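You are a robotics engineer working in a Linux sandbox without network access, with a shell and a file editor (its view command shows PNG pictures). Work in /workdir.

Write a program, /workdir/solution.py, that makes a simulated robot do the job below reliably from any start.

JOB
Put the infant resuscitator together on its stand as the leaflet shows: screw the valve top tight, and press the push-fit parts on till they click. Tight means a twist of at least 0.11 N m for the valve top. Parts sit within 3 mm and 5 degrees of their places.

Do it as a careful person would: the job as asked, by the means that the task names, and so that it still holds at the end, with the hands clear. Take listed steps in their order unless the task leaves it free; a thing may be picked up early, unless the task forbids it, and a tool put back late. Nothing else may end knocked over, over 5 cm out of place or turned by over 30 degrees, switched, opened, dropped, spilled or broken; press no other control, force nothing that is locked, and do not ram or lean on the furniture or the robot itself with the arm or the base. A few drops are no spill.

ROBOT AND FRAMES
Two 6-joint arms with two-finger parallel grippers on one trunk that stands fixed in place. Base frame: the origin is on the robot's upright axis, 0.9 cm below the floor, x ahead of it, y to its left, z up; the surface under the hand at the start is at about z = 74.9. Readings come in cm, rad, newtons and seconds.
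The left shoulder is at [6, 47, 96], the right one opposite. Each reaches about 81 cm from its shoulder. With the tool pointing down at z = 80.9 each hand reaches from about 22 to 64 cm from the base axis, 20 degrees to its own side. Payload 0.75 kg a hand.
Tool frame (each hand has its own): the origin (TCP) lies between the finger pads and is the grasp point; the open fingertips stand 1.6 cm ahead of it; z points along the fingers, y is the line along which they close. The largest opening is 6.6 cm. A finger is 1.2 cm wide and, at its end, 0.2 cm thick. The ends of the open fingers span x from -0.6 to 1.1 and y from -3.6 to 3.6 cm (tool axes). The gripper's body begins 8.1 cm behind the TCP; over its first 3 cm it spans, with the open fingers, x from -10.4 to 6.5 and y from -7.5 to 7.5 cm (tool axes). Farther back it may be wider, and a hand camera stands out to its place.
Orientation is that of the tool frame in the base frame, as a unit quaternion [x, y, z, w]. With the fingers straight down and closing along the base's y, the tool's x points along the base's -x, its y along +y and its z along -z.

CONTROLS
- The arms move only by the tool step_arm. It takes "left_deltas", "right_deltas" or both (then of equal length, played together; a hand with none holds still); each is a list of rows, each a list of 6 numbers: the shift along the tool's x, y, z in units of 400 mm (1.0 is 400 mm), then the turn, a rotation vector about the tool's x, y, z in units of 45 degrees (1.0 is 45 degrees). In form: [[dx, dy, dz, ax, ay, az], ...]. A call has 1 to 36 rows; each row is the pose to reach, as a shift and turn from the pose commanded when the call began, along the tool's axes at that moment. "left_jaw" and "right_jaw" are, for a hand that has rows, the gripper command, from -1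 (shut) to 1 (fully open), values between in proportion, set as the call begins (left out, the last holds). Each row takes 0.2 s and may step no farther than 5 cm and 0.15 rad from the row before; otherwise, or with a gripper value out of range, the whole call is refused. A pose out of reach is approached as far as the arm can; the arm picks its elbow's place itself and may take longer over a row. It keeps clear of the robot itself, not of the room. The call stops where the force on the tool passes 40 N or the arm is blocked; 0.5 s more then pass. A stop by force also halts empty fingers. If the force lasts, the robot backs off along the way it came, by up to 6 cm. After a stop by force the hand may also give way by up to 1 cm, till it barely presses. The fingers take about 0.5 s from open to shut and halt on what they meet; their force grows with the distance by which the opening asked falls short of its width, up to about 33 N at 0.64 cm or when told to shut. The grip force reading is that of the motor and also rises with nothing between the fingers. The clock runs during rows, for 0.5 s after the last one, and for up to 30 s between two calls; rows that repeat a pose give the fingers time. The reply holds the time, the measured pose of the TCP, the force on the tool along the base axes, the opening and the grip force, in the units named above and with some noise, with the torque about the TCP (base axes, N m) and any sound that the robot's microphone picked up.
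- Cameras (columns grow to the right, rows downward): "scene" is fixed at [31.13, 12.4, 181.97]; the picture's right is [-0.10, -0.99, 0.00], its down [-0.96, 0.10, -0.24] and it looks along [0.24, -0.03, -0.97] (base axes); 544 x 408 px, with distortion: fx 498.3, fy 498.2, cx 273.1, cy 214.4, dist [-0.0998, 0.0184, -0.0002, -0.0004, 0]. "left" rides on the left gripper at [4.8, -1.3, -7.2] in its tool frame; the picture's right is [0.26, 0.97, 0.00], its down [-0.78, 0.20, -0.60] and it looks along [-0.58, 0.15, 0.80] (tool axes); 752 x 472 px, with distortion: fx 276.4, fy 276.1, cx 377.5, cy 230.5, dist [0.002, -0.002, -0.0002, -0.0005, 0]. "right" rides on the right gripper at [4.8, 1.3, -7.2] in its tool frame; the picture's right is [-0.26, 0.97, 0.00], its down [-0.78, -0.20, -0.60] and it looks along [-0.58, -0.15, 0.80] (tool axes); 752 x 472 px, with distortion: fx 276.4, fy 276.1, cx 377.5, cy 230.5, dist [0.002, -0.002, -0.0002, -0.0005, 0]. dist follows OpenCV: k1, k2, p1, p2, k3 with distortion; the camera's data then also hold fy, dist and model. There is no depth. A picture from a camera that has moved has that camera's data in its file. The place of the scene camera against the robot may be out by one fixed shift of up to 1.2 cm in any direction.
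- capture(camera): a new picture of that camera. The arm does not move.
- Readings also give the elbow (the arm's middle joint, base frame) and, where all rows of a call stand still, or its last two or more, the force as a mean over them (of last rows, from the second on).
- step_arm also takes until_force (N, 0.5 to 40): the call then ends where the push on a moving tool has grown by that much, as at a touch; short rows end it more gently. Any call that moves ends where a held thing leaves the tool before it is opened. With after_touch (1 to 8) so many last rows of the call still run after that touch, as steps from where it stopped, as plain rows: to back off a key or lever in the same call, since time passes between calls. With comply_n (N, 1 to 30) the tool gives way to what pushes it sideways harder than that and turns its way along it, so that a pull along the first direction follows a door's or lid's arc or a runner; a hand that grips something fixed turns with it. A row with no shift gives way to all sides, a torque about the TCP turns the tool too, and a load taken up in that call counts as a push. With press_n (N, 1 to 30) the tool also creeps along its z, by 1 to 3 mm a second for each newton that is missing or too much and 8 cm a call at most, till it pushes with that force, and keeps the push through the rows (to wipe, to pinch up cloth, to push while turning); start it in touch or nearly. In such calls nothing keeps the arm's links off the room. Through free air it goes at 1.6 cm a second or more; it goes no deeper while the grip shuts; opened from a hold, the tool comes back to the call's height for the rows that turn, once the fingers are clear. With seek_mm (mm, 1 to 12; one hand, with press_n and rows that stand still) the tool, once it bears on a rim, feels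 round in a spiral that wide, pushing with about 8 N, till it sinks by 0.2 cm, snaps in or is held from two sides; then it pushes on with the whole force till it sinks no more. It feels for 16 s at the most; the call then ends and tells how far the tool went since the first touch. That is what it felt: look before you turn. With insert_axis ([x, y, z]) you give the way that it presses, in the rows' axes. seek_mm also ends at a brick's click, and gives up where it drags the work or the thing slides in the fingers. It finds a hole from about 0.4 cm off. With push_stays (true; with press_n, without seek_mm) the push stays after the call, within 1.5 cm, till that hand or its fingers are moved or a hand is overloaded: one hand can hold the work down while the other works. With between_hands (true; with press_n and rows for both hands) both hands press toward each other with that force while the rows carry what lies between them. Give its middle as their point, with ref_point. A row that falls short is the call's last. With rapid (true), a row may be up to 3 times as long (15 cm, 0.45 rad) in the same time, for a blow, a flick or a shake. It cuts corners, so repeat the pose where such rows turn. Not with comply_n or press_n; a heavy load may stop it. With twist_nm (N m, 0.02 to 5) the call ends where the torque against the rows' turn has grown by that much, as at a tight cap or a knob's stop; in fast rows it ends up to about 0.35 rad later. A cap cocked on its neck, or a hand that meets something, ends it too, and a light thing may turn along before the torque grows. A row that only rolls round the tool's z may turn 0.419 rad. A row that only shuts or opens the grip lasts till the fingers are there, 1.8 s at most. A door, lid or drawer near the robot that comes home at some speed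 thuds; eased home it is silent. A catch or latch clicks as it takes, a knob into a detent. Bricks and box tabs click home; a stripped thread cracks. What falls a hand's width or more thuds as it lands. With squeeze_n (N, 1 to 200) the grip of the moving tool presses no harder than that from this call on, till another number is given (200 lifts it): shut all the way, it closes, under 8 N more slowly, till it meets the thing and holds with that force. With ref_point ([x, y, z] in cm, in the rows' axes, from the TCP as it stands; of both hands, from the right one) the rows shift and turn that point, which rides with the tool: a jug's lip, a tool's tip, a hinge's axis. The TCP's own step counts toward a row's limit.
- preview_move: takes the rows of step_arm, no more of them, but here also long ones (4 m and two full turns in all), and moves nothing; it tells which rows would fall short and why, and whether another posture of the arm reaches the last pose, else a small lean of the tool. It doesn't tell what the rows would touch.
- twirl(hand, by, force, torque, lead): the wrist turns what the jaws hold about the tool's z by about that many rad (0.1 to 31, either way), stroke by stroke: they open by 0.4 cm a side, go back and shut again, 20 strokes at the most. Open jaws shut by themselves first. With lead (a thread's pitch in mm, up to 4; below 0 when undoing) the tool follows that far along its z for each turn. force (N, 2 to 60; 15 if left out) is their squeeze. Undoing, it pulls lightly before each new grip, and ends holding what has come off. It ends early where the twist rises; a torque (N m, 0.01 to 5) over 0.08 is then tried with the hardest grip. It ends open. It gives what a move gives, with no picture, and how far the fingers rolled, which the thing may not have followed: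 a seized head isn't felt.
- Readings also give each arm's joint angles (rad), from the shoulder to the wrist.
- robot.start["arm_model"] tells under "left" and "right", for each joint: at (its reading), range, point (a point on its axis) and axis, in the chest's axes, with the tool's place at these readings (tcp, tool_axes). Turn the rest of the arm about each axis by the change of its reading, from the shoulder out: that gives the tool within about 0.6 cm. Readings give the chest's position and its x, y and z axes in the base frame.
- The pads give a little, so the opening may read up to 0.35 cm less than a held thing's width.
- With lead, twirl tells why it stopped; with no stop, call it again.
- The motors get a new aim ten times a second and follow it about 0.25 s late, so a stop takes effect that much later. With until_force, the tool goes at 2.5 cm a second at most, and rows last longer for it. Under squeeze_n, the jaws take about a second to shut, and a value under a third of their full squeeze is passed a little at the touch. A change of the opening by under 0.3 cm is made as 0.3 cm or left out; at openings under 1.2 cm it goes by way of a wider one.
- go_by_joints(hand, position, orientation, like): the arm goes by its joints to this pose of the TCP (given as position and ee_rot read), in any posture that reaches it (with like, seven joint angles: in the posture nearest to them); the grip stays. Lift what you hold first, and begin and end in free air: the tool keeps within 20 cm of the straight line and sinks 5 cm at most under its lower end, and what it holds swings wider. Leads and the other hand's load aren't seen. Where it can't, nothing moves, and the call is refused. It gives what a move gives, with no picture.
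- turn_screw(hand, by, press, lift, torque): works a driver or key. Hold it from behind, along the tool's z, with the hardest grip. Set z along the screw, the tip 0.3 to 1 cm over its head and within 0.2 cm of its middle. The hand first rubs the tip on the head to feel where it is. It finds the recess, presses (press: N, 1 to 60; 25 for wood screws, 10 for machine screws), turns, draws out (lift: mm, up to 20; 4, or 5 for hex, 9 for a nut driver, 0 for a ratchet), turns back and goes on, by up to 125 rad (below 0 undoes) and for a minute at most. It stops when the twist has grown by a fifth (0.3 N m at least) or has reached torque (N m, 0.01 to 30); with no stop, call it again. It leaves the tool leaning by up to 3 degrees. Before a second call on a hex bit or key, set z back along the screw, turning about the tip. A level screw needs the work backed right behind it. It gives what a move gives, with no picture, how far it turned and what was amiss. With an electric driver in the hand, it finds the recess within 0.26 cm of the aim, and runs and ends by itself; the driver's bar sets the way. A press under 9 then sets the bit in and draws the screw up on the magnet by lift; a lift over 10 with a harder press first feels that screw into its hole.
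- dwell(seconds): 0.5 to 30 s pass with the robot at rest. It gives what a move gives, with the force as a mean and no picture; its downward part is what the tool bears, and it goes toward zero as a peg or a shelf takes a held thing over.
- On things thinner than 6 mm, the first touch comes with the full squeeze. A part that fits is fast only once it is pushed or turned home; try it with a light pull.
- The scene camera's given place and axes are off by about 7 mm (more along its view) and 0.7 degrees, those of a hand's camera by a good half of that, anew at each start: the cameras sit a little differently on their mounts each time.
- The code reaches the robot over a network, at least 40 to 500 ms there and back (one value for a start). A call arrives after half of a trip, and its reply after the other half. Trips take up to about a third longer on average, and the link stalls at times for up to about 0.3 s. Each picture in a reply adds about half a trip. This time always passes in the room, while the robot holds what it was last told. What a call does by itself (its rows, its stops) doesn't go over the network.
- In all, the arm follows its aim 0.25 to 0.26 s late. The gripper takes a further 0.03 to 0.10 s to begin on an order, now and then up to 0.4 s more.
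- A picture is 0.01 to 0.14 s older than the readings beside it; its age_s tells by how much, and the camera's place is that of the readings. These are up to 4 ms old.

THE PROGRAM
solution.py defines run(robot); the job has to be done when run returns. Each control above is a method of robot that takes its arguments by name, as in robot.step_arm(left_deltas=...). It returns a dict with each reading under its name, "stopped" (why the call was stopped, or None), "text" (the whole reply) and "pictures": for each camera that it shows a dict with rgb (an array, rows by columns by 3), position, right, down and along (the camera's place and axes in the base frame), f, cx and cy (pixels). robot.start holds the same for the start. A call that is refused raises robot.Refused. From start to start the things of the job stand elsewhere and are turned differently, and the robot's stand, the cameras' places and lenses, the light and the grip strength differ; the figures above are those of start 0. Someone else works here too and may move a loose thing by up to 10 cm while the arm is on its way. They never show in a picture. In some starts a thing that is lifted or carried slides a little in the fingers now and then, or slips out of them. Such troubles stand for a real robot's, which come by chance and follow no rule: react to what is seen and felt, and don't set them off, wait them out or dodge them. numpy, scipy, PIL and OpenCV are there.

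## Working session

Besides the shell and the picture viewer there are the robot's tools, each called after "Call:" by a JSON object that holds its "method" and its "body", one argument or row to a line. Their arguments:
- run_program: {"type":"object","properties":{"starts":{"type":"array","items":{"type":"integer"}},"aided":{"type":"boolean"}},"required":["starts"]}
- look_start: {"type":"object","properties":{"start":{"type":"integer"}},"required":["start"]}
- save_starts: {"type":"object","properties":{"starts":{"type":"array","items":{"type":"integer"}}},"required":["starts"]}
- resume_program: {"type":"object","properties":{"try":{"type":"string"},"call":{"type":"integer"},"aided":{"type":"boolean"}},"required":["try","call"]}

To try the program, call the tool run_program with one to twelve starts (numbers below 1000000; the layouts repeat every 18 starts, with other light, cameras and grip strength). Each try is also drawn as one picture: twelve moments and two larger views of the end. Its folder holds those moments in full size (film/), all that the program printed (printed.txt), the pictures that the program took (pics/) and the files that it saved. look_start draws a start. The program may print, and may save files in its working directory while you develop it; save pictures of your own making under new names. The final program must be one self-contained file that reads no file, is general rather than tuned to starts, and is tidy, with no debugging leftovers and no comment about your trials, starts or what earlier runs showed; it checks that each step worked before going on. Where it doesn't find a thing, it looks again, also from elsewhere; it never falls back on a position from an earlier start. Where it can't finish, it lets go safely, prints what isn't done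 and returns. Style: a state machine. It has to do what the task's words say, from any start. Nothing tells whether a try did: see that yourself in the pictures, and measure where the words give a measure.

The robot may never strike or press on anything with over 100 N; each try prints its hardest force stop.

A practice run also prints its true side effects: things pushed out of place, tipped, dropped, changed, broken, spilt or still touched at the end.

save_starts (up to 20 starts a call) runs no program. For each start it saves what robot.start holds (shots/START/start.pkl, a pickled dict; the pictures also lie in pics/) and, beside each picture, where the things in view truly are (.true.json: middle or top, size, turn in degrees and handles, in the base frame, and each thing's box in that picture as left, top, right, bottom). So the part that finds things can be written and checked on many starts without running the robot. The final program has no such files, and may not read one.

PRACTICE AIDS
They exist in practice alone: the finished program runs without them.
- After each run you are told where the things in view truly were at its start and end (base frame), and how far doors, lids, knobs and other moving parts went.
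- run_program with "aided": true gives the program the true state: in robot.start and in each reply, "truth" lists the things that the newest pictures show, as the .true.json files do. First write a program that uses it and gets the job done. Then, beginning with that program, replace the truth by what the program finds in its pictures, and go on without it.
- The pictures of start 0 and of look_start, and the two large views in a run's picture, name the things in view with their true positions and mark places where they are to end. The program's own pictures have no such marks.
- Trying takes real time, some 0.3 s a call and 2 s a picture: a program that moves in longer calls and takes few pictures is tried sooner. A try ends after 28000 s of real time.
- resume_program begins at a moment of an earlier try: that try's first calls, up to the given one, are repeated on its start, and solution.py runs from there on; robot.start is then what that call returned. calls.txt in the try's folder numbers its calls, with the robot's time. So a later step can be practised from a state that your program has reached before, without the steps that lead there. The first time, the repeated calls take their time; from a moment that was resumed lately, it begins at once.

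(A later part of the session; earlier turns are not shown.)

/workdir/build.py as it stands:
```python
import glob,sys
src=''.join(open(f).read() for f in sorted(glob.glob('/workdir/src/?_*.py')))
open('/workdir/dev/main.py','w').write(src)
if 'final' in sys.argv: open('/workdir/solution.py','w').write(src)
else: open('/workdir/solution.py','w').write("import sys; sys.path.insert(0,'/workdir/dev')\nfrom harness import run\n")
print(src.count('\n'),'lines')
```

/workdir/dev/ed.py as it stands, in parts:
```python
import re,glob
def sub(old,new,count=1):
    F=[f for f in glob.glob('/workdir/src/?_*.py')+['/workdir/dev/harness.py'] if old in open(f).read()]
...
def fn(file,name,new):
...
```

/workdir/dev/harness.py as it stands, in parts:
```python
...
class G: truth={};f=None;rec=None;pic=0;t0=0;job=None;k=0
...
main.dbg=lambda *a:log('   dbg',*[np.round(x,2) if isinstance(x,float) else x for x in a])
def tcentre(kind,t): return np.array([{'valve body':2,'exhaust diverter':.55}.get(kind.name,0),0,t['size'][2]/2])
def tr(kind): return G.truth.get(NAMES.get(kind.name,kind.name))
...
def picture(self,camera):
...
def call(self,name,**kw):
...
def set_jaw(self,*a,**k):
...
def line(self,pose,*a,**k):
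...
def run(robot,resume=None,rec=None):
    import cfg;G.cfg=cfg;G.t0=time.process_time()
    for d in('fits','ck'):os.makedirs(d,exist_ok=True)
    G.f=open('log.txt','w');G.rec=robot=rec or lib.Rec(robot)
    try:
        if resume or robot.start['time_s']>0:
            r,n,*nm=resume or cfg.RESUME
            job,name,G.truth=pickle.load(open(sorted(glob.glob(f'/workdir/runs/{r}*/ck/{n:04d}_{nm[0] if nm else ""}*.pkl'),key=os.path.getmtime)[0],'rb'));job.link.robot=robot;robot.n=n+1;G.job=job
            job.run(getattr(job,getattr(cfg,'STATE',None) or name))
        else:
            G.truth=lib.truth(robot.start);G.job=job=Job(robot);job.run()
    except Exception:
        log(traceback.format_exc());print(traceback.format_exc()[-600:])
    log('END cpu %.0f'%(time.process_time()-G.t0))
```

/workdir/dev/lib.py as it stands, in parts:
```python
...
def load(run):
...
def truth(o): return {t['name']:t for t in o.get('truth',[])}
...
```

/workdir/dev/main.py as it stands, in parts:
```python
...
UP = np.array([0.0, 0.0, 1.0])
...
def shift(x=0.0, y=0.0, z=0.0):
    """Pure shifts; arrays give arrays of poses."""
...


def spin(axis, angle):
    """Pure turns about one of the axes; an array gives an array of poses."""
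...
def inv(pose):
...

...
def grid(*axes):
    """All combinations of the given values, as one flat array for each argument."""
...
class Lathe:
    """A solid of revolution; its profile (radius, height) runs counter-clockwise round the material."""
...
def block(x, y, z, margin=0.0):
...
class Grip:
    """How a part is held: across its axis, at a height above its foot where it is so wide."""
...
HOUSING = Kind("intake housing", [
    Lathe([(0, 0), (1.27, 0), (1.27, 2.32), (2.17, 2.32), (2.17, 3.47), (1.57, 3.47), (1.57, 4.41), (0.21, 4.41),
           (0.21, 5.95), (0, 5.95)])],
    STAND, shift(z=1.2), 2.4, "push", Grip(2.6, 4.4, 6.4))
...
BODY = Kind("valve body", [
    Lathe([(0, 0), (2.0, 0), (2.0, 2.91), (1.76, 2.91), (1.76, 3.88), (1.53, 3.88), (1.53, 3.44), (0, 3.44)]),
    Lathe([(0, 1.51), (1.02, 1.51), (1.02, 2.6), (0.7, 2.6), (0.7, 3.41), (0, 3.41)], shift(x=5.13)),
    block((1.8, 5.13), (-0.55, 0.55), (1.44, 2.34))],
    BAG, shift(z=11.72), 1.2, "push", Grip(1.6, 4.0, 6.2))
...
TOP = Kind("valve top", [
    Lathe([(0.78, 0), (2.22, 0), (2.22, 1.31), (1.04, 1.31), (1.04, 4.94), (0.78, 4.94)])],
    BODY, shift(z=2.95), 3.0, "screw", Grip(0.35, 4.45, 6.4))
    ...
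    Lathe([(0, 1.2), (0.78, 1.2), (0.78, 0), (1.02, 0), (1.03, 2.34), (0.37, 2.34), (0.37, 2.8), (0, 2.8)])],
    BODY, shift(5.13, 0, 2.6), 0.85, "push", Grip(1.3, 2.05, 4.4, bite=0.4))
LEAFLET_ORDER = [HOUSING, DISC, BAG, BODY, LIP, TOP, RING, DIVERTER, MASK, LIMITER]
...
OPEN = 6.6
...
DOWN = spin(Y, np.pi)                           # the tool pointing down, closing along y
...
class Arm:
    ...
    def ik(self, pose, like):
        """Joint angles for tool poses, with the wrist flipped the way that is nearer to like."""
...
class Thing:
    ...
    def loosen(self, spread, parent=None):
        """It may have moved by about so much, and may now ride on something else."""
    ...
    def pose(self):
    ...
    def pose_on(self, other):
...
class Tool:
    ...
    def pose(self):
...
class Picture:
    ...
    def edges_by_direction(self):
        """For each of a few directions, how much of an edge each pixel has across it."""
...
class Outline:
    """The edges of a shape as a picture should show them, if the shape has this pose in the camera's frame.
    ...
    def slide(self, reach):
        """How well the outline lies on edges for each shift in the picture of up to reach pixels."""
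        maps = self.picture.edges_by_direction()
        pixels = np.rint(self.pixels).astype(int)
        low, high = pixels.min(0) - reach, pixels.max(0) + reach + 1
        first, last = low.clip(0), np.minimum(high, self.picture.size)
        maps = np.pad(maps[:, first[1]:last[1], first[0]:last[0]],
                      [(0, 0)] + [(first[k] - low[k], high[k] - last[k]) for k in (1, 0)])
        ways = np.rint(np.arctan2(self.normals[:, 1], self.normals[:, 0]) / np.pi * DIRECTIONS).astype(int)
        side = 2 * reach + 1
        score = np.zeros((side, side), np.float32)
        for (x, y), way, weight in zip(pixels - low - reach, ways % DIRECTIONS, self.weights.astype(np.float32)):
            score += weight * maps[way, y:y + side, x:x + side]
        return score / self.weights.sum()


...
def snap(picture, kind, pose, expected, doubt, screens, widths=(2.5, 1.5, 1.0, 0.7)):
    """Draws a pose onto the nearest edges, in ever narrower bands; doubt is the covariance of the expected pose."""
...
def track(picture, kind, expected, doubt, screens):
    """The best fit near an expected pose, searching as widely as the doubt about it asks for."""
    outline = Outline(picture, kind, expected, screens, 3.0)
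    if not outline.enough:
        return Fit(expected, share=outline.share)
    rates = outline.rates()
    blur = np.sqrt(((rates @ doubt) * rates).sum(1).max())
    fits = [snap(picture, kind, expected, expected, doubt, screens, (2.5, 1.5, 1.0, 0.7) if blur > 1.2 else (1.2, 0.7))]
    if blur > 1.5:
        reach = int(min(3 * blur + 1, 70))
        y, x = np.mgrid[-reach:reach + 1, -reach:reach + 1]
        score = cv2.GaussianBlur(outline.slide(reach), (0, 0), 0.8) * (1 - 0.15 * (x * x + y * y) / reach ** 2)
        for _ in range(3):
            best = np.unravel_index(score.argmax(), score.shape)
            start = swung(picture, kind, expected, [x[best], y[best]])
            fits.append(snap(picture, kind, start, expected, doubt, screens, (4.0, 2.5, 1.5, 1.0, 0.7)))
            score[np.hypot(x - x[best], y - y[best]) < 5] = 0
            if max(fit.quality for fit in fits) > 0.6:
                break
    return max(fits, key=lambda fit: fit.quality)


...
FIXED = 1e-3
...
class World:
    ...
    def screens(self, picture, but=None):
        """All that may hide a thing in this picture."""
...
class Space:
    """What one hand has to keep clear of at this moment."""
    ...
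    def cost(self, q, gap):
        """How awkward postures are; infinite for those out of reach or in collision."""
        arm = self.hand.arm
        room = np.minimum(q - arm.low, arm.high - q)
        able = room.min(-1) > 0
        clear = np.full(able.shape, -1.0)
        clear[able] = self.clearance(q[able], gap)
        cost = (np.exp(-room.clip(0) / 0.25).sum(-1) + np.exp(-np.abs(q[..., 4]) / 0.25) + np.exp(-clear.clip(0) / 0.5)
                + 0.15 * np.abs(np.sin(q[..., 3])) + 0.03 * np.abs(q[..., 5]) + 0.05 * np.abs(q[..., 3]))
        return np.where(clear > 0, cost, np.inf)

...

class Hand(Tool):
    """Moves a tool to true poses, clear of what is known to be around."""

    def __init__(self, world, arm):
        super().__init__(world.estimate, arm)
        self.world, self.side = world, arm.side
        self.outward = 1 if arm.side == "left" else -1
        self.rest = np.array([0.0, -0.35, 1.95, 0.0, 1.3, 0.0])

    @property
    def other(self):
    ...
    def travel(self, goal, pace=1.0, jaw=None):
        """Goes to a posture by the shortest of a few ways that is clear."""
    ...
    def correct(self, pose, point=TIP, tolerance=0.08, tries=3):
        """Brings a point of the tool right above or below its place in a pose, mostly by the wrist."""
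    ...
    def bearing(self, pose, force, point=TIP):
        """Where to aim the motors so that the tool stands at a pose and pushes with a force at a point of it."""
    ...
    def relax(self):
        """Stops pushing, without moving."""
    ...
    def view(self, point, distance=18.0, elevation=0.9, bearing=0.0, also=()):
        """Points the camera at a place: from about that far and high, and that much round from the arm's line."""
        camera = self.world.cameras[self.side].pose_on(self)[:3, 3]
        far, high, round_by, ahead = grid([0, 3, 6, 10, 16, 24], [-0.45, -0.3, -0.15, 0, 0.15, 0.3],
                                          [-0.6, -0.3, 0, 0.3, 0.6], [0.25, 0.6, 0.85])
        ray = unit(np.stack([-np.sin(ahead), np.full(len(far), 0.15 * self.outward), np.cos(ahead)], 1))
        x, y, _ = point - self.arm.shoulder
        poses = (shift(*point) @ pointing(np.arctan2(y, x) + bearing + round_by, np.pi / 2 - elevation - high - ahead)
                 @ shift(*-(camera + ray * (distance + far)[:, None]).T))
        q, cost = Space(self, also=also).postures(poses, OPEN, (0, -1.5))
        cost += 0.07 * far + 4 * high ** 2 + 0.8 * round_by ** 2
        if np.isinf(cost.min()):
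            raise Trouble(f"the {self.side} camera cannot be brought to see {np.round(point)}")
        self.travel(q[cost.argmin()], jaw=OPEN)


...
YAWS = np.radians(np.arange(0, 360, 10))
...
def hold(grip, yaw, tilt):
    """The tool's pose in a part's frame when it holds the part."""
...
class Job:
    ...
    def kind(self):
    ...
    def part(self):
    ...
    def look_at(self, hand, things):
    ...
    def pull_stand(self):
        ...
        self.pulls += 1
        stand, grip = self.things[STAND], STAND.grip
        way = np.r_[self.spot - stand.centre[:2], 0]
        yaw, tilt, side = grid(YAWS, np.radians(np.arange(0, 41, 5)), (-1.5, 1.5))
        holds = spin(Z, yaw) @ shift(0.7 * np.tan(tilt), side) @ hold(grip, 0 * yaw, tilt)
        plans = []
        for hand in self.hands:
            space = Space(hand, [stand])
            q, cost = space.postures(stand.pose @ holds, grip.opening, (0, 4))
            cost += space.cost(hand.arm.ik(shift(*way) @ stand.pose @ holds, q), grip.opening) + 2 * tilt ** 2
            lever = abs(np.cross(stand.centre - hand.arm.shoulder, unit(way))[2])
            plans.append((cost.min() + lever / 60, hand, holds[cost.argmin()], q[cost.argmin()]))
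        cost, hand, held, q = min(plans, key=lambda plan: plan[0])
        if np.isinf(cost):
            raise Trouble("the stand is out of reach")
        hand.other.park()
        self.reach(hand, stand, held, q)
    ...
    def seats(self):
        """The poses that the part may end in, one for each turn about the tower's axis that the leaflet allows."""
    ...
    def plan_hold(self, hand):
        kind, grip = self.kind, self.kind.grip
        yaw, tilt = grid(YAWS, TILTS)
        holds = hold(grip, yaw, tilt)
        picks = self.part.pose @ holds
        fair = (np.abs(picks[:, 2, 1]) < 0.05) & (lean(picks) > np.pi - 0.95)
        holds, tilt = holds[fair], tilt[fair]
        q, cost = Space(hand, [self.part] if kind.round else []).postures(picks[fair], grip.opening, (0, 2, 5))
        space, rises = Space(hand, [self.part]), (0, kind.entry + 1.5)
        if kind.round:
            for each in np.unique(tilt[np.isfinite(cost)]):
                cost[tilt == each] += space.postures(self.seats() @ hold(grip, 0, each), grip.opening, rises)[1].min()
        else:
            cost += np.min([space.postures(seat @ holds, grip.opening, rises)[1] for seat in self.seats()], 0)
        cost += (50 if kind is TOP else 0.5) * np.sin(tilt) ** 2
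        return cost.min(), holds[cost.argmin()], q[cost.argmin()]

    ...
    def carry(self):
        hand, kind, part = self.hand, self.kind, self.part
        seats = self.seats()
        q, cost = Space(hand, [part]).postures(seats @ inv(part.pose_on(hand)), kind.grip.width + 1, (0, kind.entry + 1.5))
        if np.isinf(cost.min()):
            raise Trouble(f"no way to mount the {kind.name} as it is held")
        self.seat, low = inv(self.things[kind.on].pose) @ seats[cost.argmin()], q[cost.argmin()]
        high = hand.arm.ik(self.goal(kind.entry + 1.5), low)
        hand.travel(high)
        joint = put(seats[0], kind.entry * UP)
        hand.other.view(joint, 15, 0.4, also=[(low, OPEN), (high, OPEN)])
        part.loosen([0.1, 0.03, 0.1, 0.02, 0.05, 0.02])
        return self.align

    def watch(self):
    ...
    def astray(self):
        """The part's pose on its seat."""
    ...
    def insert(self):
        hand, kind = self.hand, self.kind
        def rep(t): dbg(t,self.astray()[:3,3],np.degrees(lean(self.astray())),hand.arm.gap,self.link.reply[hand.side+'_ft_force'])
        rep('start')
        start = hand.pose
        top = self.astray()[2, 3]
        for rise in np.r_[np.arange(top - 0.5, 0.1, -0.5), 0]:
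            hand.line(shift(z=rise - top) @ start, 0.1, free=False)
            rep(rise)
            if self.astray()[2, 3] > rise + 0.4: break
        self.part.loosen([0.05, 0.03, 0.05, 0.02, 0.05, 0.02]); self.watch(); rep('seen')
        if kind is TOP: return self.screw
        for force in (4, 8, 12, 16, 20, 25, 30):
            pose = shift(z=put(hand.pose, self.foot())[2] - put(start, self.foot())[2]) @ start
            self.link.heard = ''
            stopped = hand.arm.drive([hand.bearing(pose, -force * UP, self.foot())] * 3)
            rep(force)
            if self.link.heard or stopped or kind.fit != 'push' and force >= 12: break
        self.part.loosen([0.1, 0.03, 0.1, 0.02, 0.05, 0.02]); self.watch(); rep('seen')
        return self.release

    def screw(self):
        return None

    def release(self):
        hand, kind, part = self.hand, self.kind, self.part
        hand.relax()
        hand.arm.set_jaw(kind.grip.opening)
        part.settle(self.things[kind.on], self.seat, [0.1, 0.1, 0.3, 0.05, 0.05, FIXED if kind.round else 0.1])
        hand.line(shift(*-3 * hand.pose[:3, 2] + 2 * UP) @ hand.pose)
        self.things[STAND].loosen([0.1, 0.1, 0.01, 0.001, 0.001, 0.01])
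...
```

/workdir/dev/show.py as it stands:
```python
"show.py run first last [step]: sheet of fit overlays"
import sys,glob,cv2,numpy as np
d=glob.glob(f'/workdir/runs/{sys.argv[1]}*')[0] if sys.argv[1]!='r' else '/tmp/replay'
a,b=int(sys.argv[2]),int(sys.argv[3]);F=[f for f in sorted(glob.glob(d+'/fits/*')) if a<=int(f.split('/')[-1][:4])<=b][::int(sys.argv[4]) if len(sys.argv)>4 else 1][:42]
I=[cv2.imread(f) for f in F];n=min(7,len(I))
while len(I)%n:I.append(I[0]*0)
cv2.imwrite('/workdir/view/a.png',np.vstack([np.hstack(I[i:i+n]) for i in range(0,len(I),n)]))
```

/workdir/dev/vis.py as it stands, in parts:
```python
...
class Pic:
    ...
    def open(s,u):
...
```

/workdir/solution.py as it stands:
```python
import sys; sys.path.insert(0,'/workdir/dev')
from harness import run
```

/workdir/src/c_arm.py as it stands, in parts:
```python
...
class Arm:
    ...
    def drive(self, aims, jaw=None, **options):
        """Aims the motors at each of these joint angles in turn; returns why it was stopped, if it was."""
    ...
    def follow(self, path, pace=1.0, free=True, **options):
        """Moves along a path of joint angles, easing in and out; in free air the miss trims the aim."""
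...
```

```bash
cd /workdir && ./lg 011 'dbg|!!|STATE|jaw|Error|line|see.*top'; tail -3 runs/011*/calls.txt | cut -c1-150; python dev/show.py 011 340 400 2
```

```text
319 STATE approach valve top t 625 cpu 0
323    see right valve top q 0.72 sh 1.00 d 22 moved [1.13 0.5  0.02] err [ 0.91  0.46 -0.14] tilt 0.1/0
323 STATE pick valve top t 642 cpu 1
325    see right valve top q 0.64 sh 1.00 d 15 moved [0.03 0.01 0.01] err [ 0.95  0.47 -0.13] tilt 0.1/0
326    line right miss [-0.15 -0.1  -0.09] q [ 0.55  0.33  2.21 -0.12  0.55  0.94] dq [ -1.2   1.3   2.6   3.2   1.2 -10.9] lean 5
327    see right valve top q 0.61 sh 1.00 d 12 moved [ 0.01 -0.   -0.  ] err [ 0.96  0.47 -0.13] tilt 0.1/0
330    line right miss [ 0.04 -0.   -0.04] q [ 0.54  0.39  2.21 -0.13  0.48  0.95] dq [ -3.9   2.1  -1.9  10.9  -0.2 -15.4] lean 5
333    see right valve top q 0.58 sh 1.00 d 10 moved [ 0.02  0.03 -0.03] err [ 0.98  0.5  -0.15] tilt 0.1/0
334    jaw right (0, 6) gap 4.37 force 7.1
335    jaw right (0, 200.0) gap 4.3 force 31.0
336    line right miss [0.22 0.12 0.27] q [ 0.55  0.24  2.21 -0.11  0.63  0.93] dq [-1.6 -7.2 -1.5  2.7 -3.2  2.1] lean 5
337    see right valve top q 0.55 sh 0.93 d 10 moved [ 0.04 -0.01 -0.03] err [ 1.06  0.52 -0.21] tilt 1.3/1
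337 STATE carry valve top t 668 cpu 2
340 STATE align valve top t 686 cpu 3
341    see left valve top q 0.68 sh 0.42 d 24 moved [0.12 0.14 0.06] err [ 0.44  0.82 -0.01] tilt 2.9/1
342    see right valve top q 0.47 sh 0.94 d 10 moved [-0.06 -0.12 -0.09] err [ 0.42  0.65 -0.13] tilt 2.3/1
343    line right miss [ 0.06 -0.07  0.13] q [ 0.93  0.74  0.69  0.03  1.64 -0.11] dq [-0.3 -2.4  0.1 -3.6  0.7  2.5] lean 4
344    see left valve top q 0.68 sh 0.40 d 24 moved [ 0.01  0.01 -0.01] err [ 0.39  0.56 -0.18] tilt 0.2/1
345    see right valve top q 0.50 sh 0.94 d 10 moved [-0.02 -0.03 -0.01] err [ 0.36  0.53 -0.2 ] tilt 0.5/1
346    line right miss [ 0.08 -0.02 -0.  ] q [ 0.93  0.74  0.69  0.03  1.64 -0.11] dq [-2.8  3.2 -5.7  3.5  3.2 -1.9] lean 4
349    line right miss [-0.01  0.   -0.21] q [ 0.93  0.74  0.72  0.04  1.62 -0.12] dq [ 0.1  1.5  4.3  0.2 -3.2  0.3] lean 5
352    see left valve top q 0.76 sh 0.38 d 25 moved [0.   0.01 0.  ] err [ 0.45  0.6  -0.23] tilt 0.6/2
353    see right valve top q 0.52 sh 0.94 d 10 moved [-0.01 -0.01 -0.01] err [ 0.43  0.6  -0.23] tilt 0.6/2
353 STATE insert valve top t 698 cpu 5
353    dbg start [-0.01 -0.01  3.09] 0.65 4.3 [2.1, 2.4, 2.5]
354    line right miss [-0.08 -0.02 -0.11] q [ 0.93  0.74  0.74  0.04  1.6  -0.12] dq [0.1 2.  0.2 2.1 2.8 0.7] lean 4
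354    dbg 2.59 [-0.08 -0.06  2.47] 0.8 4.3 [14.4, 17.7, 3.1]
355    line right miss [-0.02 -0.09  0.07] q [ 0.93  0.73  0.76  0.03  1.58 -0.12] dq [ 0.1 -3.   3.  -1.8  1.3  1.5] lean 4
355    dbg 2.09 [-0.01 -0.1   2.15] 0.54 4.3 [17.5, 21.8, 4.4]
356    line right miss [-0.03 -0.1   0.13] q [ 0.93  0.73  0.79  0.03  1.56 -0.12] dq [ 0.  -5.5  5.6 -1.9 -0.1  0.2] lean 4
356    dbg 1.59 [-0.01 -0.12  1.72] 0.54 4.3 [12.7, 15.4, 1.2]
357    line right miss [-0.16 -0.02  0.15] q [ 0.93  0.73  0.81  0.04  1.54 -0.12] dq [ 0.2 -5.6  5.5  5.1  0.6  0.8] lean 4
357    dbg 1.09 [-0.17 -0.09  1.23] 0.94 4.3 [-7.4, -7.7, -1.8]
358    line right miss [-0.06 -0.01  0.34] q [ 0.93  0.73  0.82  0.04  1.53 -0.12] dq [-0.  -5.3 -1.5  2.   3.9  0.5] lean 4
358    dbg 0.59 [-0.07 -0.04  0.93] 0.79 4.3 [1.3, 2.3, 4.8]
359    line right miss [0.13 0.05 0.54] q [ 0.93  0.73  0.83  0.03  1.51 -0.13] dq [-0.5 -4.7 -9.1 -2.2  4.1 -2.8] lean 4
359    dbg 0.0 [0.09 0.08 0.54] 0.8 4.3 [10.3, 11.8, 13.1]
360    see left valve top q 0.78 sh 0.36 d 26 moved [ 0.03  0.07 -0.  ] err [ 0.38  0.6  -0.17] tilt 1.4/1
361    see right valve top q 0.52 sh 0.94 d 10 moved [-0.02 -0.03 -0.02] err [ 0.37  0.55 -0.22] tilt 0.6/1
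361    dbg seen [0.09 0.06 0.5 ] 0.74 4.3 [10.3, 11.8, 13.1]
361 STATE screw valve top t 710 cpu 6
359 710.5 s step_arm
360 710.6 s capture
361 711.0 s capture
```

View /workdir/view/a.png

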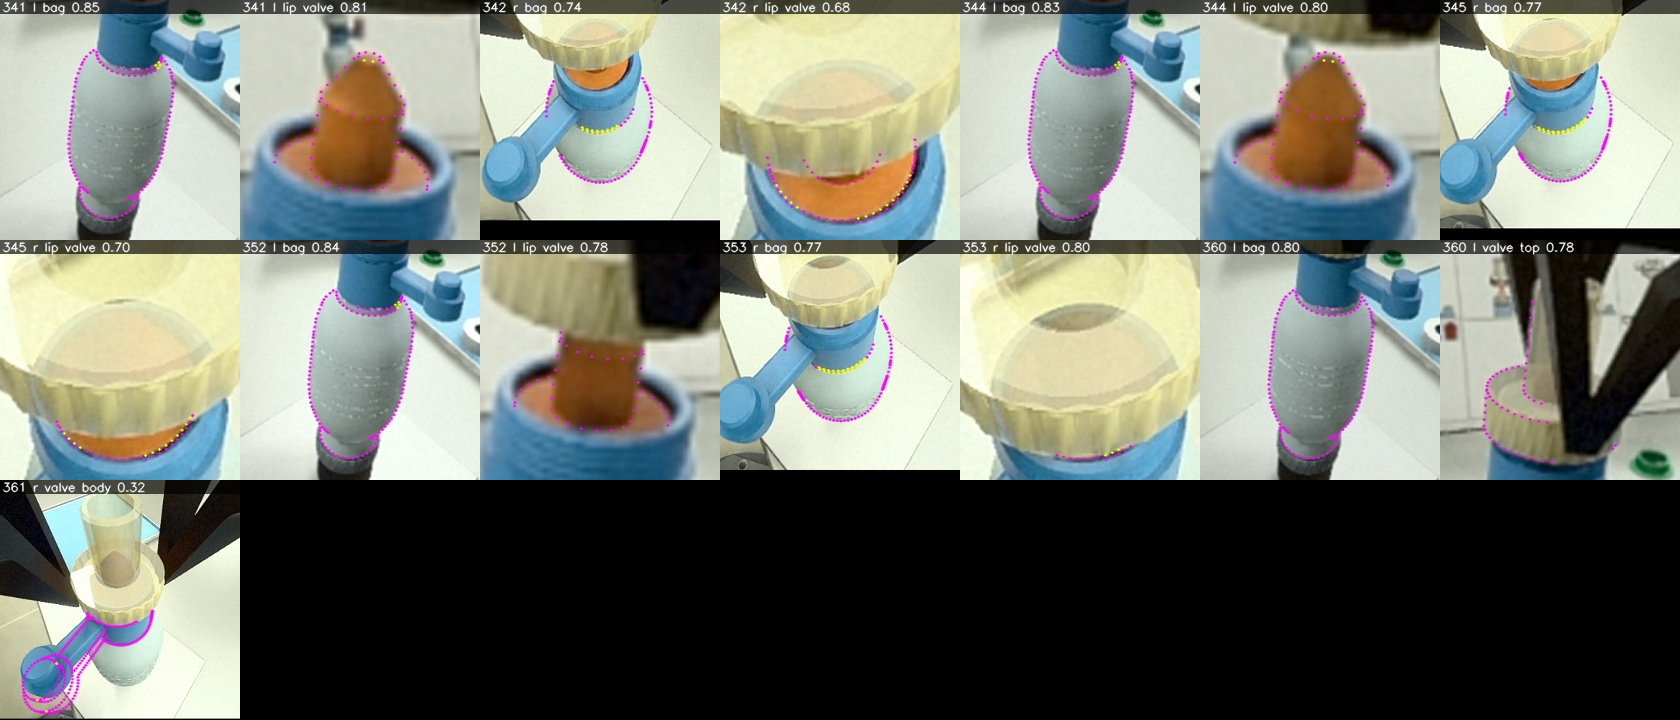

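```bash
cd /workdir/dev && python - <<'E'
from ed import *
fn('h','screw','''
    def screw(self):
        hand = self.hand
        for i in range(5):
            o = self.link.call("twirl", hand=hand.side, by=3.2, force=30, torque=0.13, lead=2.5)
            self.watch()
            dbg(hand.arm.q, hand.pose[:3,3], o['right_torque'], o['right_ft_force'], truth(TOP), truth(BODY), truth(HOUSING))
        return None
''')
sub('''def tcentre(''','''main.truth=lambda k:(lambda t:t and '%s %s yaw %d tilt %d'%(k.name,t['centre'],t['yaw'],t['tilt']))(tr(k))
def tcentre(''')
E
cat > cfg.py <<'E'
from harness import *
RESUME=('011',361)
def stop(job,name): return False
E
cd .. && python build.py
```

```text
1424 lines
```

Call:
{"method": "resume_program", "body": {
  "try": "011_start17",
  "call": 361,
  "aided": true
}}

```text
start 17: the program ran to its end; ended at 883 s after 15 calls; force stops 0; side effects: resus top is still touched; picture: runs/012_start17/film.png
truly, at the start (base frame, cm): resuscitator stand middle [57.4, -11.7, 75.0], turned -92.0 degrees; intake housing middle [46.4, 19.3, 77.0], turned -8.0 degrees; intake disc middle [47.1, 30.8, 74.6], turned 102.0 degrees; lip valve middle [52.9, -44.0, 74.5], turned -44.0 degrees; membrane ring middle [55.8, -33.9, 73.7], turned -116.0 degrees; resuscitator bag middle [58.4, 30.5, 77.1], turned -98.0 degrees; valve body middle [56.8, 17.1, 76.0], turned 93.0 degrees; valve top middle [34.3, -31.1, 76.5], turned -97.0 degrees; exhaust diverter middle [40.3, -24.1, 74.8], turned 81.0 degrees; face mask middle [41.5, -37.4, 76.0], turned -45.0 degrees; pressure limiter middle [39.8, -30.1, 75.0], turned 20.0 degrees; valve parts tray middle [39.8, -31.8, 73.9], turned -97.0 degrees; bag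 parts tray middle [54.6, 24.0, 73.9], turned -103.0 degrees
truly, at the end (base frame, cm): resuscitator stand middle [38.4, -2.4, 75.0], turned -87.0 degrees; intake housing middle [38.4, -2.4, 77.5], turned 153.0 degrees; lip valve middle [38.4, -2.5, 94.5], turned 148.0 degrees; membrane ring middle [55.8, -33.9, 73.7], turned -116.0 degrees; resuscitator bag middle [38.4, -2.5, 84.6], turned -152.0 degrees; valve body middle [40.5, -2.6, 91.9], turned -4.0 degrees; valve top middle [38.5, -2.5, 95.7], turned -20.0 degrees; exhaust diverter middle [40.3, -24.1, 74.8], turned 81.0 degrees; face mask middle [41.5, -37.4, 76.0], turned -45.0 degrees; pressure limiter middle [39.8, -30.1, 75.0], turned 20.0 degrees; valve parts tray middle [39.8, -31.8, 73.9], turned -97.0 degrees; bag parts tray middle [54.6, 24.0, 73.9], turned -103.0 degrees
```

```bash
cd /workdir && ./lg 012 '' 500 | grep -v ' see '
```

```text
361 STATE screw valve top t 710 cpu 0
362   !! ['fingers rolled: 2.67', 'strokes: 5', 'stopped: the arm has no room for the strokes']
364    dbg [0.88 0.67 0.93 0.1  1.53 3.06] [38.63 -2.89 94.76] [0.21, -0.14, 0.02] [4.4, 5.1, 0.0] valve top [38.9, -2.7, 95.8] yaw -169 tilt 2 valve body [36.8, -2.7, 91.9] yaw -178 tilt 2 intake housing [38.5, -2.4, 77.6] yaw -21 tilt 2
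365   !! ['fingers rolled: 0.262', 'strokes: 3', 'stopped: the arm has no room for the strokes']
367    dbg [0.88 0.67 0.93 0.1  1.53 2.25] [39.05 -3.09 94.75] [-0.06, -0.06, 0.02] [3.6, 4.8, 1.7] valve top [38.1, -2.6, 95.7] yaw 176 tilt 1 valve body [36.2, -2.1, 91.8] yaw 168 tilt 1 intake housing [38.4, -2.4, 77.5] yaw -35 tilt 1
368   !! ['fingers rolled: 0.506', 'strokes: 3', 'stopped: the arm has no room for the strokes']
370    dbg [0.87 0.67 0.94 0.11 1.52 3.06] [38.63 -2.91 94.46] [0.03, -0.15, 0.0] [7.3, 9.6, 4.1] valve top [38.9, -2.6, 95.7] yaw 148 tilt 2 valve body [37.3, -1.3, 91.9] yaw 140 tilt 1 intake housing [38.5, -2.4, 77.5] yaw -63 tilt 1
371   !! ['fingers rolled: 0.262', 'strokes: 3', 'stopped: the arm has no room for the strokes']
373    dbg [0.87 0.67 0.94 0.12 1.52 2.27] [39.03 -3.07 94.6 ] [-0.04, -0.05, 0.02] [6.5, 8.3, 0.1] valve top [38.0, -2.5, 95.7] yaw 134 tilt 1 valve body [36.7, -1.1, 91.8] yaw 134 tilt 1 intake housing [38.4, -2.5, 77.5] yaw -69 tilt 1
374   !! ['fingers rolled: 2.74', 'strokes: 5', 'stopped: the arm has no room for the strokes']
376    dbg [0.87 0.66 0.96 0.12 1.51 2.59] [38.86 -3.12 94.13] [-0.17, 0.0, 0.02] [2.6, 3.3, 0.5] valve top [38.5, -2.5, 95.7] yaw -20 tilt 0 valve body [40.5, -2.6, 91.9] yaw -4 tilt 0 intake housing [38.4, -2.4, 77.5] yaw 153 tilt 0
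```

```bash
cd /workdir && python - <<'E'
import json,glob,cv2,numpy as np
d=json.load(open(glob.glob('shots/5/pics/*scene.true.json')[0]))
for t in (d if isinstance(d,list) else d['things']): print(t['name'],t['size'])
import re
L=[l for l in open(glob.glob('runs/010*/log.txt')[0]) if '   see ' in l]
F=sorted(glob.glob('runs/010*/fits/*'))
I=[cv2.resize(cv2.imread(f),None,fx=1.2,fy=1.2) for f,l in zip(F,L) if 'valve body' in l and int(l.split()[0])>215]
print(len(I));I=I[:20:1][:20]
I=I[::2][:10]
cv2.imwrite('view/a.png',np.vstack([np.hstack(I[i:i+5]) for i in (0,5)]))
E
grep -E 'valve body' runs/010*/log.txt | awk '$1>215 && $1<300' | cut -c1-130 | head -40
```

```text
resuscitator stand [14.4, 14.4, 3.6]
intake housing [4.4, 4.4, 6.0]
intake disc [2.8, 2.8, 1.2]
lip valve [2.8, 2.8, 2.5]
membrane ring [3.8, 3.8, 1.1]
resuscitator bag [6.2, 6.2, 13.0]
valve body [8.0, 4.0, 4.0]
valve top [4.5, 4.5, 5.0]
exhaust diverter [5.6, 4.5, 1.7]
face mask [5.6, 5.6, 4.0]
pressure limiter [2.1, 2.1, 2.8]
valve parts tray [24.0, 22.0, 1.4]
bag parts tray [24.0, 22.0, 1.4]
29
219    see left valve body q 0.64 sh 1.00 d 24 moved [ 0.25  0.78 -0.02] err [ 0.33  0.86 -0.11] tilt 0.1/0
219 STATE pick valve body t 446 cpu 23
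221    see left valve body q 0.57 sh 0.72 d 16 moved [-0.11  0.04 -0.03] err [ 0.23  0.9  -0.14] tilt 0.0/0
223    see left valve body q 0.54 sh 0.87 d 13 moved [-0.01 -0.03 -0.  ] err [ 0.21  0.87 -0.14] tilt 0.0/0
229    see left valve body q 0.55 sh 0.98 d 11 moved [ 0.   -0.03 -0.  ] err [ 0.21  0.84 -0.14] tilt 0.0/0
233    see left valve body q 0.56 sh 0.93 d 11 moved [ 0.02  0.02 -0.02] err [ 0.14  0.84 -0.21] tilt 1.2/1
233 STATE carry valve body t 472 cpu 24
237 STATE align valve body t 496 cpu 25
238    see right valve body q 0.66 sh 0.84 d 18 moved [-0.18  0.03  0.09] err [ 0.57  0.69 -0.02] tilt 0.6/0
239    see left valve body q 0.53 sh 0.93 d 11 moved [ 0.01 -0.01 -0.05] err [ 0.58  0.73 -0.07] tilt 0.7/0
241    see right valve body q 0.69 sh 0.83 d 18 moved [ 0.    0.02 -0.03] err [ 0.59  0.67 -0.11] tilt 0.2/0
242    see left valve body q 0.53 sh 0.93 d 11 moved [ 0.01 -0.   -0.01] err [ 0.59  0.67 -0.13] tilt 0.2/0
251    see right valve body q 0.67 sh 0.83 d 18 moved [-0.01  0.01 -0.02] err [ 0.55  0.64 -0.11] tilt 0.3/1
252    see left valve body q 0.53 sh 0.93 d 11 moved [ 0.01 -0.   -0.  ] err [ 0.55  0.64 -0.12] tilt 0.3/1
252 STATE insert valve body t 509 cpu 27
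256    see right valve body q 0.67 sh 0.83 d 18 moved [-0.03  0.02 -0.01] err [ 0.59  0.67 -0.11] tilt 1.7/1
257    see left valve body q 0.52 sh 0.93 d 11 moved [ 0.01 -0.01 -0.02] err [ 0.6   0.72 -0.13] tilt 0.8/1
265    see right valve body q 0.66 sh 0.74 d 18 moved [-0.02  0.01  0.12] err [ 0.55  0.63 -0.12] tilt 1.0/0
266    see left valve body q 0.50 sh 0.91 d 11 moved [ 0.01  0.   -0.03] err [ 0.57  0.7  -0.15] tilt 0.4/0
266 STATE release valve body t 525 cpu 28
270    see right valve body q 0.69 sh 1.00 d 18 moved [-0.    0.05  0.04] err [ 0.48  0.34 -0.1 ] tilt 0.7/0
271    see left valve body q 0.42 sh 0.85 d 16 moved [0. 0. 0.] err [ 0.49  0.38 -0.13] tilt 0.7/0
295    see left valve body q 0.52 sh 1.00 d 16 moved [-0.02 -0.04 -0.  ] err [ 0.45  0.31 -0.15] tilt 0.6/0
296    see right valve body q 0.45 sh 0.64 d 15 moved [0.02 0.03 0.02] err [ 0.46  0.36 -0.12] tilt 0.3/0
298    see left valve body q 0.50 sh 1.00 d 16 moved [-0.  0. -0.] err [ 0.46  0.36 -0.12] tilt 0.3/0
299    see right valve body q 0.50 sh 0.63 d 15 moved [0.01 0.01 0.  ] err [ 0.47  0.37 -0.12] tilt 0.2/0
```

View /workdir/view/a.png

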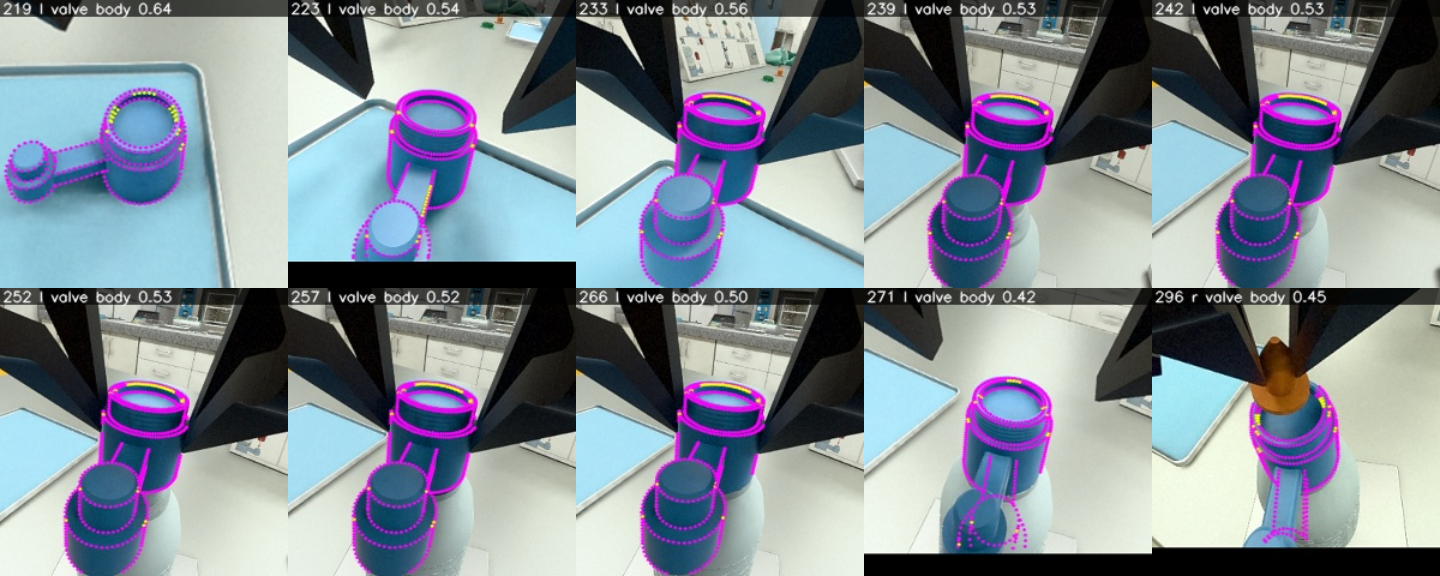

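```bash
cd /workdir/dev && python - <<'E'
from ed import *
sub('''Lathe([(0, 1.51), (1.02, 1.51), (1.02, 2.6), (0.7, 2.6), (0.7, 3.41), (0, 3.41)], shift(x=5.13)),
    block((1.8, 5.13),''','''Lathe([(0, 1.51), (1.0, 1.51), (1.0, 2.6), (0.7, 2.6), (0.7, 3.41), (0, 3.41)], shift(x=5.0)),
    block((1.8, 5.0),''')
sub('shift(5.13, 0, 2.6)','shift(5.0, 0, 2.6)')
fn('f','postures','''
    def postures(self, poses, gap, *on_the_way):
        """For each tool pose the better posture and its cost: the worst of it and of the poses on the way to it."""
        best, least = 0.0, np.full(len(poses), np.inf)
        for wrist in ([0, 0, 0, 0, 900, 0], [0, 0, 0, 0, -900, 0]):
            q = self.hand.arm.ik(poses, np.array(wrist))
            cost = np.where(np.abs(q[:, 3]) < 2.0, 0.0, np.inf)
            for others in (poses, *on_the_way):
                left = np.isfinite(cost)
                there = self.hand.arm.ik(others[left], q[left])
                swing = np.abs(there - q[left]).max(1)
                cost[left] = np.maximum(cost[left], self.cost(there, gap) + swing ** 2)
            best, least = np.where((cost < least)[:, None], q, best), np.minimum(cost, least)
        return best, least
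''')
sub('postures(poses, OPEN, (0, -1.5))','postures(poses, OPEN, shift(z=-1.5) @ poses)')
sub('space.postures(stand.pose @ holds, grip.opening, (0, 4))','space.postures(stand.pose @ holds, grip.opening, shift(z=4) @ stand.pose @ holds)')
sub('postures(picks[fair], grip.opening, (0, 2, 5))','from_above(picks[fair], grip.opening, 5)')
sub('space, rises = Space(hand, [self.part]), (0, kind.entry + 1.5)','space, rises = Space(hand, [self.part]), kind.entry + 1.5')
sub('space.postures(self.seats() @','space.from_above(self.seats() @')
sub('space.postures(seat @ holds','space.from_above(seat @ holds')
sub('postures(seats @ inv(part.pose_on(hand)), kind.grip.width + 1, (0, kind.entry + 1.5))','from_above(seats @ inv(part.pose_on(hand)), kind.grip.width + 1, kind.entry + 1.5)')
sub('''

class Hand(Tool):''','''
    def from_above(self, poses, gap, rise):
        return self.postures(poses, gap, shift(z=rise) @ poses, shift(z=rise / 2.5) @ poses)


class Hand(Tool):''')
fn('h','screw','''
    def steady(self):
        """The other hand takes the valve body from the side, so that it cannot turn along."""
        hand, helper, body = self.hand, self.hand.other, self.things[BODY]
        hand.relax()
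        body.loosen([0.03, 0.03, 0.03, 0.01, 0.01, 0.5])
        self.watch()
        rolls = [(np.r_[hand.q[:5], roll], OPEN) for roll in np.arange(-3, 3.1, 0.4)]
        yaw, tilt, side = grid(YAWS, np.radians(np.arange(75, 106, 5)), (-1, 1))
        holds = hold(Grip(1.0, 4.0, OPEN, bite=0.6), yaw, tilt * side)
        poses = body.pose @ holds
        q, cost = Space(helper, also=rolls).postures(poses, OPEN, poses @ shift(z=-7), poses @ shift(z=-3))
        held, q = holds[cost.argmin()], q[cost.argmin()]
        dbg(cost.min(), q, np.isfinite(cost).sum())
        helper.travel(helper.arm.ik(body.pose @ held @ shift(z=-7), q), jaw=OPEN)
        self.look_at(helper, [body])
        helper.line(body.pose @ held @ shift(z=-2.5))
        self.look_at(helper, [body])
        helper.line(body.pose @ held, 0.15)
        self.look_at(helper, [body])
        helper.correct(body.pose @ held)
        helper.arm.set_jaw(0, 6)
        helper.arm.set_jaw(0)
        return self.screw

    def screw(self):
        hand, arm = self.hand, self.hand.arm
        def rep(t):
            o = self.link.reply
            dbg(t, 'q5 %.3f lag %.0f' % (arm.q[5], 1000 * (arm.aim - arm.q)[5]), hand.pose[:3,3], o['right_torque'][2], o['left_torque'][2], o['right_ft_force'][2], arm.gap)
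        def see():
            self.watch(); dbg(truth(TOP), truth(BODY), self.astray()[:3, 3])
        for stroke in range(4):
            arm.set_jaw(TOP.grip.opening)
            self.part.loosen([0.1, 0.1, 0.2, 0.03, 0.03, FIXED], self.things[BODY])
            arm.follow([np.r_[arm.q[:5], -2.8]])
            see()
            hand.correct(self.part.pose @ shift(z=0.35) @ DOWN @ shift(z=-1.6), [0, 0, 1.6])
            arm.set_jaw(0, 6)
            arm.set_jaw(0, 20)
            aim = hand.bearing(hand.pose, -3 * UP)
            for k in range(1, 15):
                arm.drive([aim + [0, 0, 0, 0, 0, 0.4 * k]] * 2)
                rep(k)
                if abs(self.link.reply['right_torque'][2]) > 0.1:
                    see()
                    return None
            hand.relax()
        return None
''')
sub("if kind is TOP: return self.screw","if kind is TOP: return self.steady")
sub('''    if blur > 1.5:
''','''    if not kind.round and doubt[5, 5] > 0.03 ** 2:
        turns = fits[0].pose @ spin(Z, np.arange(-1, 1.01, 0.1) * min(3 * np.sqrt(doubt[5, 5]), 0.6))
        start = max(turns, key=lambda pose: Outline(picture, kind, pose, screens, 4.0).slide(1).max())
        fits.append(snap(picture, kind, start, expected, doubt, screens, (4.0, 2.5, 1.5, 1.0, 0.7)))
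    if blur > 1.5:
''')
sub('''        maps = self.picture.edges_by_direction()
''','''        side = 2 * reach + 1
        score = np.zeros((side, side), np.float32)
        if not self.enough:
            return score
        maps = self.picture.edges_by_direction()
''')
sub('''.astype(int)
        side = 2 * reach + 1
        score = np.zeros((side, side), np.float32)
''','''.astype(int)
''')
sub('''        G.k+=1;''','''        pickle.dump((G.rec.n-1,G.cam,thing.kind.name,fit.pose,fit.quality,fit.share,self.screens(pic,thing)),G.seen);G.seen.flush()
        G.k+=1;''')
sub("G.f=open('log.txt','w');","G.f=open('log.txt','w');G.seen=open('seen.pkl','wb');")
E
cat > cfg.py <<'E'
from harness import *
RESUME=('011',361);STATE='steady'
def stop(job,name): return False
E
cd .. && python build.py
```

```text
1474 lines
```

Call:
{"method": "resume_program", "body": {
  "try": "011_start17",
  "call": 361,
  "aided": true
}}

```text
start 17: the program ran to its end; ended at 770 s after 29 calls; force stops 0; side effects: resus body is still touched; resus top is still touched; picture: runs/013_start17/film.png
truly, at the start (base frame, cm): resuscitator stand middle [57.4, -11.7, 75.0], turned -92.0 degrees; intake housing middle [46.4, 19.3, 77.0], turned -8.0 degrees; intake disc middle [47.1, 30.8, 74.6], turned 102.0 degrees; lip valve middle [52.9, -44.0, 74.5], turned -44.0 degrees; membrane ring middle [55.8, -33.9, 73.7], turned -116.0 degrees; resuscitator bag middle [58.4, 30.5, 77.1], turned -98.0 degrees; valve body middle [56.8, 17.1, 76.0], turned 93.0 degrees; valve top middle [34.3, -31.1, 76.5], turned -97.0 degrees; exhaust diverter middle [40.3, -24.1, 74.8], turned 81.0 degrees; face mask middle [41.5, -37.4, 76.0], turned -45.0 degrees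; pressure limiter middle [39.8, -30.1, 75.0], turned 20.0 degrees; valve parts tray middle [39.8, -31.8, 73.9], turned -97.0 degrees; bag parts tray middle [54.6, 24.0, 73.9], turned -103.0 degrees
truly, at the end (base frame, cm): resuscitator stand middle [38.4, -2.4, 75.0], turned -87.0 degrees; intake housing middle [38.4, -2.4, 77.6], turned -19.0 degrees; lip valve middle [38.8, -2.3, 94.5], turned -20.0 degrees; membrane ring middle [55.8, -33.9, 73.7], turned -116.0 degrees; resuscitator bag middle [38.6, -2.4, 84.6], turned 35.0 degrees; valve body middle [36.7, -2.4, 91.9], turned -176.0 degrees; valve top middle [38.8, -2.3, 95.8], turned 164.0 degrees; exhaust diverter middle [40.3, -24.1, 74.8], turned 81.0 degrees; face mask middle [41.5, -37.4, 76.0], turned -45.0 degrees; pressure limiter middle [39.8, -30.1, 75.0], turned 20.0 degrees; bag parts tray middle [54.6, 24.0, 73.9], turned -103.0 degrees; valve parts tray middle [39.8, -31.8, 73.9], turned -97.0 degrees
```

```bash
cd /workdir && ./lg 013 'dbg|!!|STATE|jaw|Error|line|File|see.*body'
```

```text
361 STATE steady valve top t 710 cpu 0
363    see left valve body q 0.74 sh 0.59 d 27 moved [ 0.03 -0.02  0.08] err [ 0.39  0.5  -0.38] tilt 0.5/1
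364    see right valve body q 0.80 sh 0.42 d 13 moved [0.   0.04 0.05] err [ 0.38  0.6  -0.35] tilt 0.7/1
364    dbg 1.16 [-0.62  0.91  1.29 -1.6   1.38 -0.96] 21
367    see left valve body q 0.72 sh 0.64 d 17 moved [-0.    0.01 -0.02] err [ 0.38  0.61 -0.37] tilt 0.7/1
368    line left miss [ 0.22  0.23 -0.08] q [-0.56  0.89  1.32 -1.57  1.42 -0.95] dq [ 5.6 -1.7  7.1 -2.6 -2.4  9.7] lean 85
369    see left valve body q 0.67 sh 0.60 d 13 moved [ 0.    0.   -0.01] err [ 0.38  0.62 -0.37] tilt 0.8/1
370    line left miss [0.11 0.   0.02] q [-0.62  0.91  1.29 -1.6   1.39 -0.96] dq [ 1.  -0.2  1.3 -4.2 -2.2  0.7] lean 85
371    see left valve body q 0.71 sh 0.52 d 10 moved [ 0.    0.   -0.01] err [ 0.38  0.62 -0.38] tilt 0.8/1
373    jaw left (0, 6) gap 3.91 force 6.9
374    jaw left (0,) gap 3.84 force 31.1
374 STATE screw valve top t 741 cpu 2
375    jaw right (6.4,) gap 6.39 force 0.1
377    see left valve body q 0.69 sh 0.42 d 10 moved [ 0. -0. -0.] err [ 0.38  0.62 -0.36] tilt 0.7/1
378    see right valve body q 0.78 sh 0.03 d 14 moved [ 0.01 -0.01 -0.01] err [ 0.39  0.63 -0.35] tilt 0.7/1
378    dbg valve top [38.6, -2.4, 96.0] yaw -18 tilt 1 valve body [36.6, -2.5, 92.1] yaw -177 tilt 1 [0.02 0.07 0.6 ]
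379    jaw right (0, 6) gap 4.46 force 6.0
380    jaw right (0, 20) gap 4.44 force 18.8
381    dbg 1 q5 -2.414 lag 14 [39.07 -1.78 94.92] 0.02 -0.13 -0.3 4.42
382    dbg 2 q5 -2.016 lag 16 [39.06 -1.82 94.94] 0.04 -0.15 1.0 4.42
383    dbg 3 q5 -1.609 lag 9 [39.06 -1.87 94.95] 0.04 -0.01 0.5 4.42
384    dbg 4 q5 -1.215 lag 15 [39.06 -1.87 94.87] 0.07 0.01 5.1 4.42
385    dbg 5 q5 -0.815 lag 15 [39.07 -1.88 94.87] 0.09 -0.02 2.5 4.39
386    dbg 6 q5 -0.408 lag 8 [39.07 -1.9  94.86] -0.02 -0.02 -0.5 4.37
387    dbg 7 q5 -0.014 lag 14 [39.08 -1.87 94.81] 0.08 -0.05 3.2 4.35
388    dbg 8 q5 0.384 lag 16 [38.98 -1.87 94.82] 0.12 -0.23 0.3 4.35
389    see left valve body q 0.67 sh 0.45 d 10 moved [ 0.01 -0.   -0.02] err [ 0.3   0.51 -0.21] tilt 0.7/1
390    see right valve body q 0.63 sh 0.37 d 13 moved [ 0.03  0.01 -0.  ] err [ 0.33  0.51 -0.22] tilt 0.8/1
390    dbg valve top [38.8, -2.3, 95.8] yaw 164 tilt 1 valve body [36.7, -2.4, 91.9] yaw -176 tilt 1 [0.01 0.03 0.52]
```

```bash
cd /workdir && python - <<'E'
import sys; sys.path.insert(0,'dev')
import lib, numpy as np
L=lib.load('013')
for n,name,kw,o in L:
    if n==388: print(o['text'])
E
cd dev; python - <<'E'
from ed import *
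sub("""                if abs(self.link.reply['right_torque'][2]) > 0.1:
                    see()
                    return None
            hand.relax()""","""                if (arm.aim - arm.q)[5] > 0.03:
                    for i in range(6):
                        self.link.call("dwell", seconds=2); rep('dwell')
                    see()
                    return None
            for i in range(3):
                self.link.call("dwell", seconds=2); rep('dwell')""")
sub("for k in range(1, 15):","for k in range(1, 23):")
sub("0.4 * k]] * 2)","0.25 * k]] * 4)")
sub("o['right_ft_force'][2], arm.gap)","o['right_ft_force'][2])")
sub("1000 * (arm.aim - arm.q)[5]), hand.pose[:3,3]","1000 * (arm.aim - arm.q)[5]), hand.pose[2,3]")
E
cat > cfg.py <<'E'
from harness import *
RESUME=('013',374)
def stop(job,name): return False
E
cd .. && python build.py
```

```text
time_s: 769.4
left_position: [40.52, -1.04, 91.39]
left_ee_rot: [0.433, -0.579, 0.352, 0.595]
left_ft_force: [-4.8, 4.1, 1.0]
left_torque: [0.04, -0.03, -0.23]
left_finger_gap: 3.84
left_grasp_force: 30.6
left_joint angles: [0.613, 0.904, 0.0, 1.293, 1.663, 1.368, 1.047]
left_elbow: [28.3, 31.3, 109.88]
right_position: [38.89, -3.41, 95.36]
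right_ee_rot: [-0.249, 0.967, 0.048, -0.018]
right_ft_force: [1.4, 2.9, 0.3]
right_torque: [-0.51, -0.14, 0.12]
right_finger_gap: 4.35
right_grasp_force: 18.0
right_joint angles: [0.888, 0.707, 0.0, 0.855, 0.098, 1.552, 0.384]
right_elbow: [21.1, -28.41, 114.9]
right joints allow a turn about the tool's z of: [2.618, -3.316]
chest position: [0.01, -0.0, 95.99]
chest axes: [[1.0, 0.0, -0.0001], [0.0, 1.0, 0.0], [0.0001, 0.0, 1.0]]
1477 lines
```

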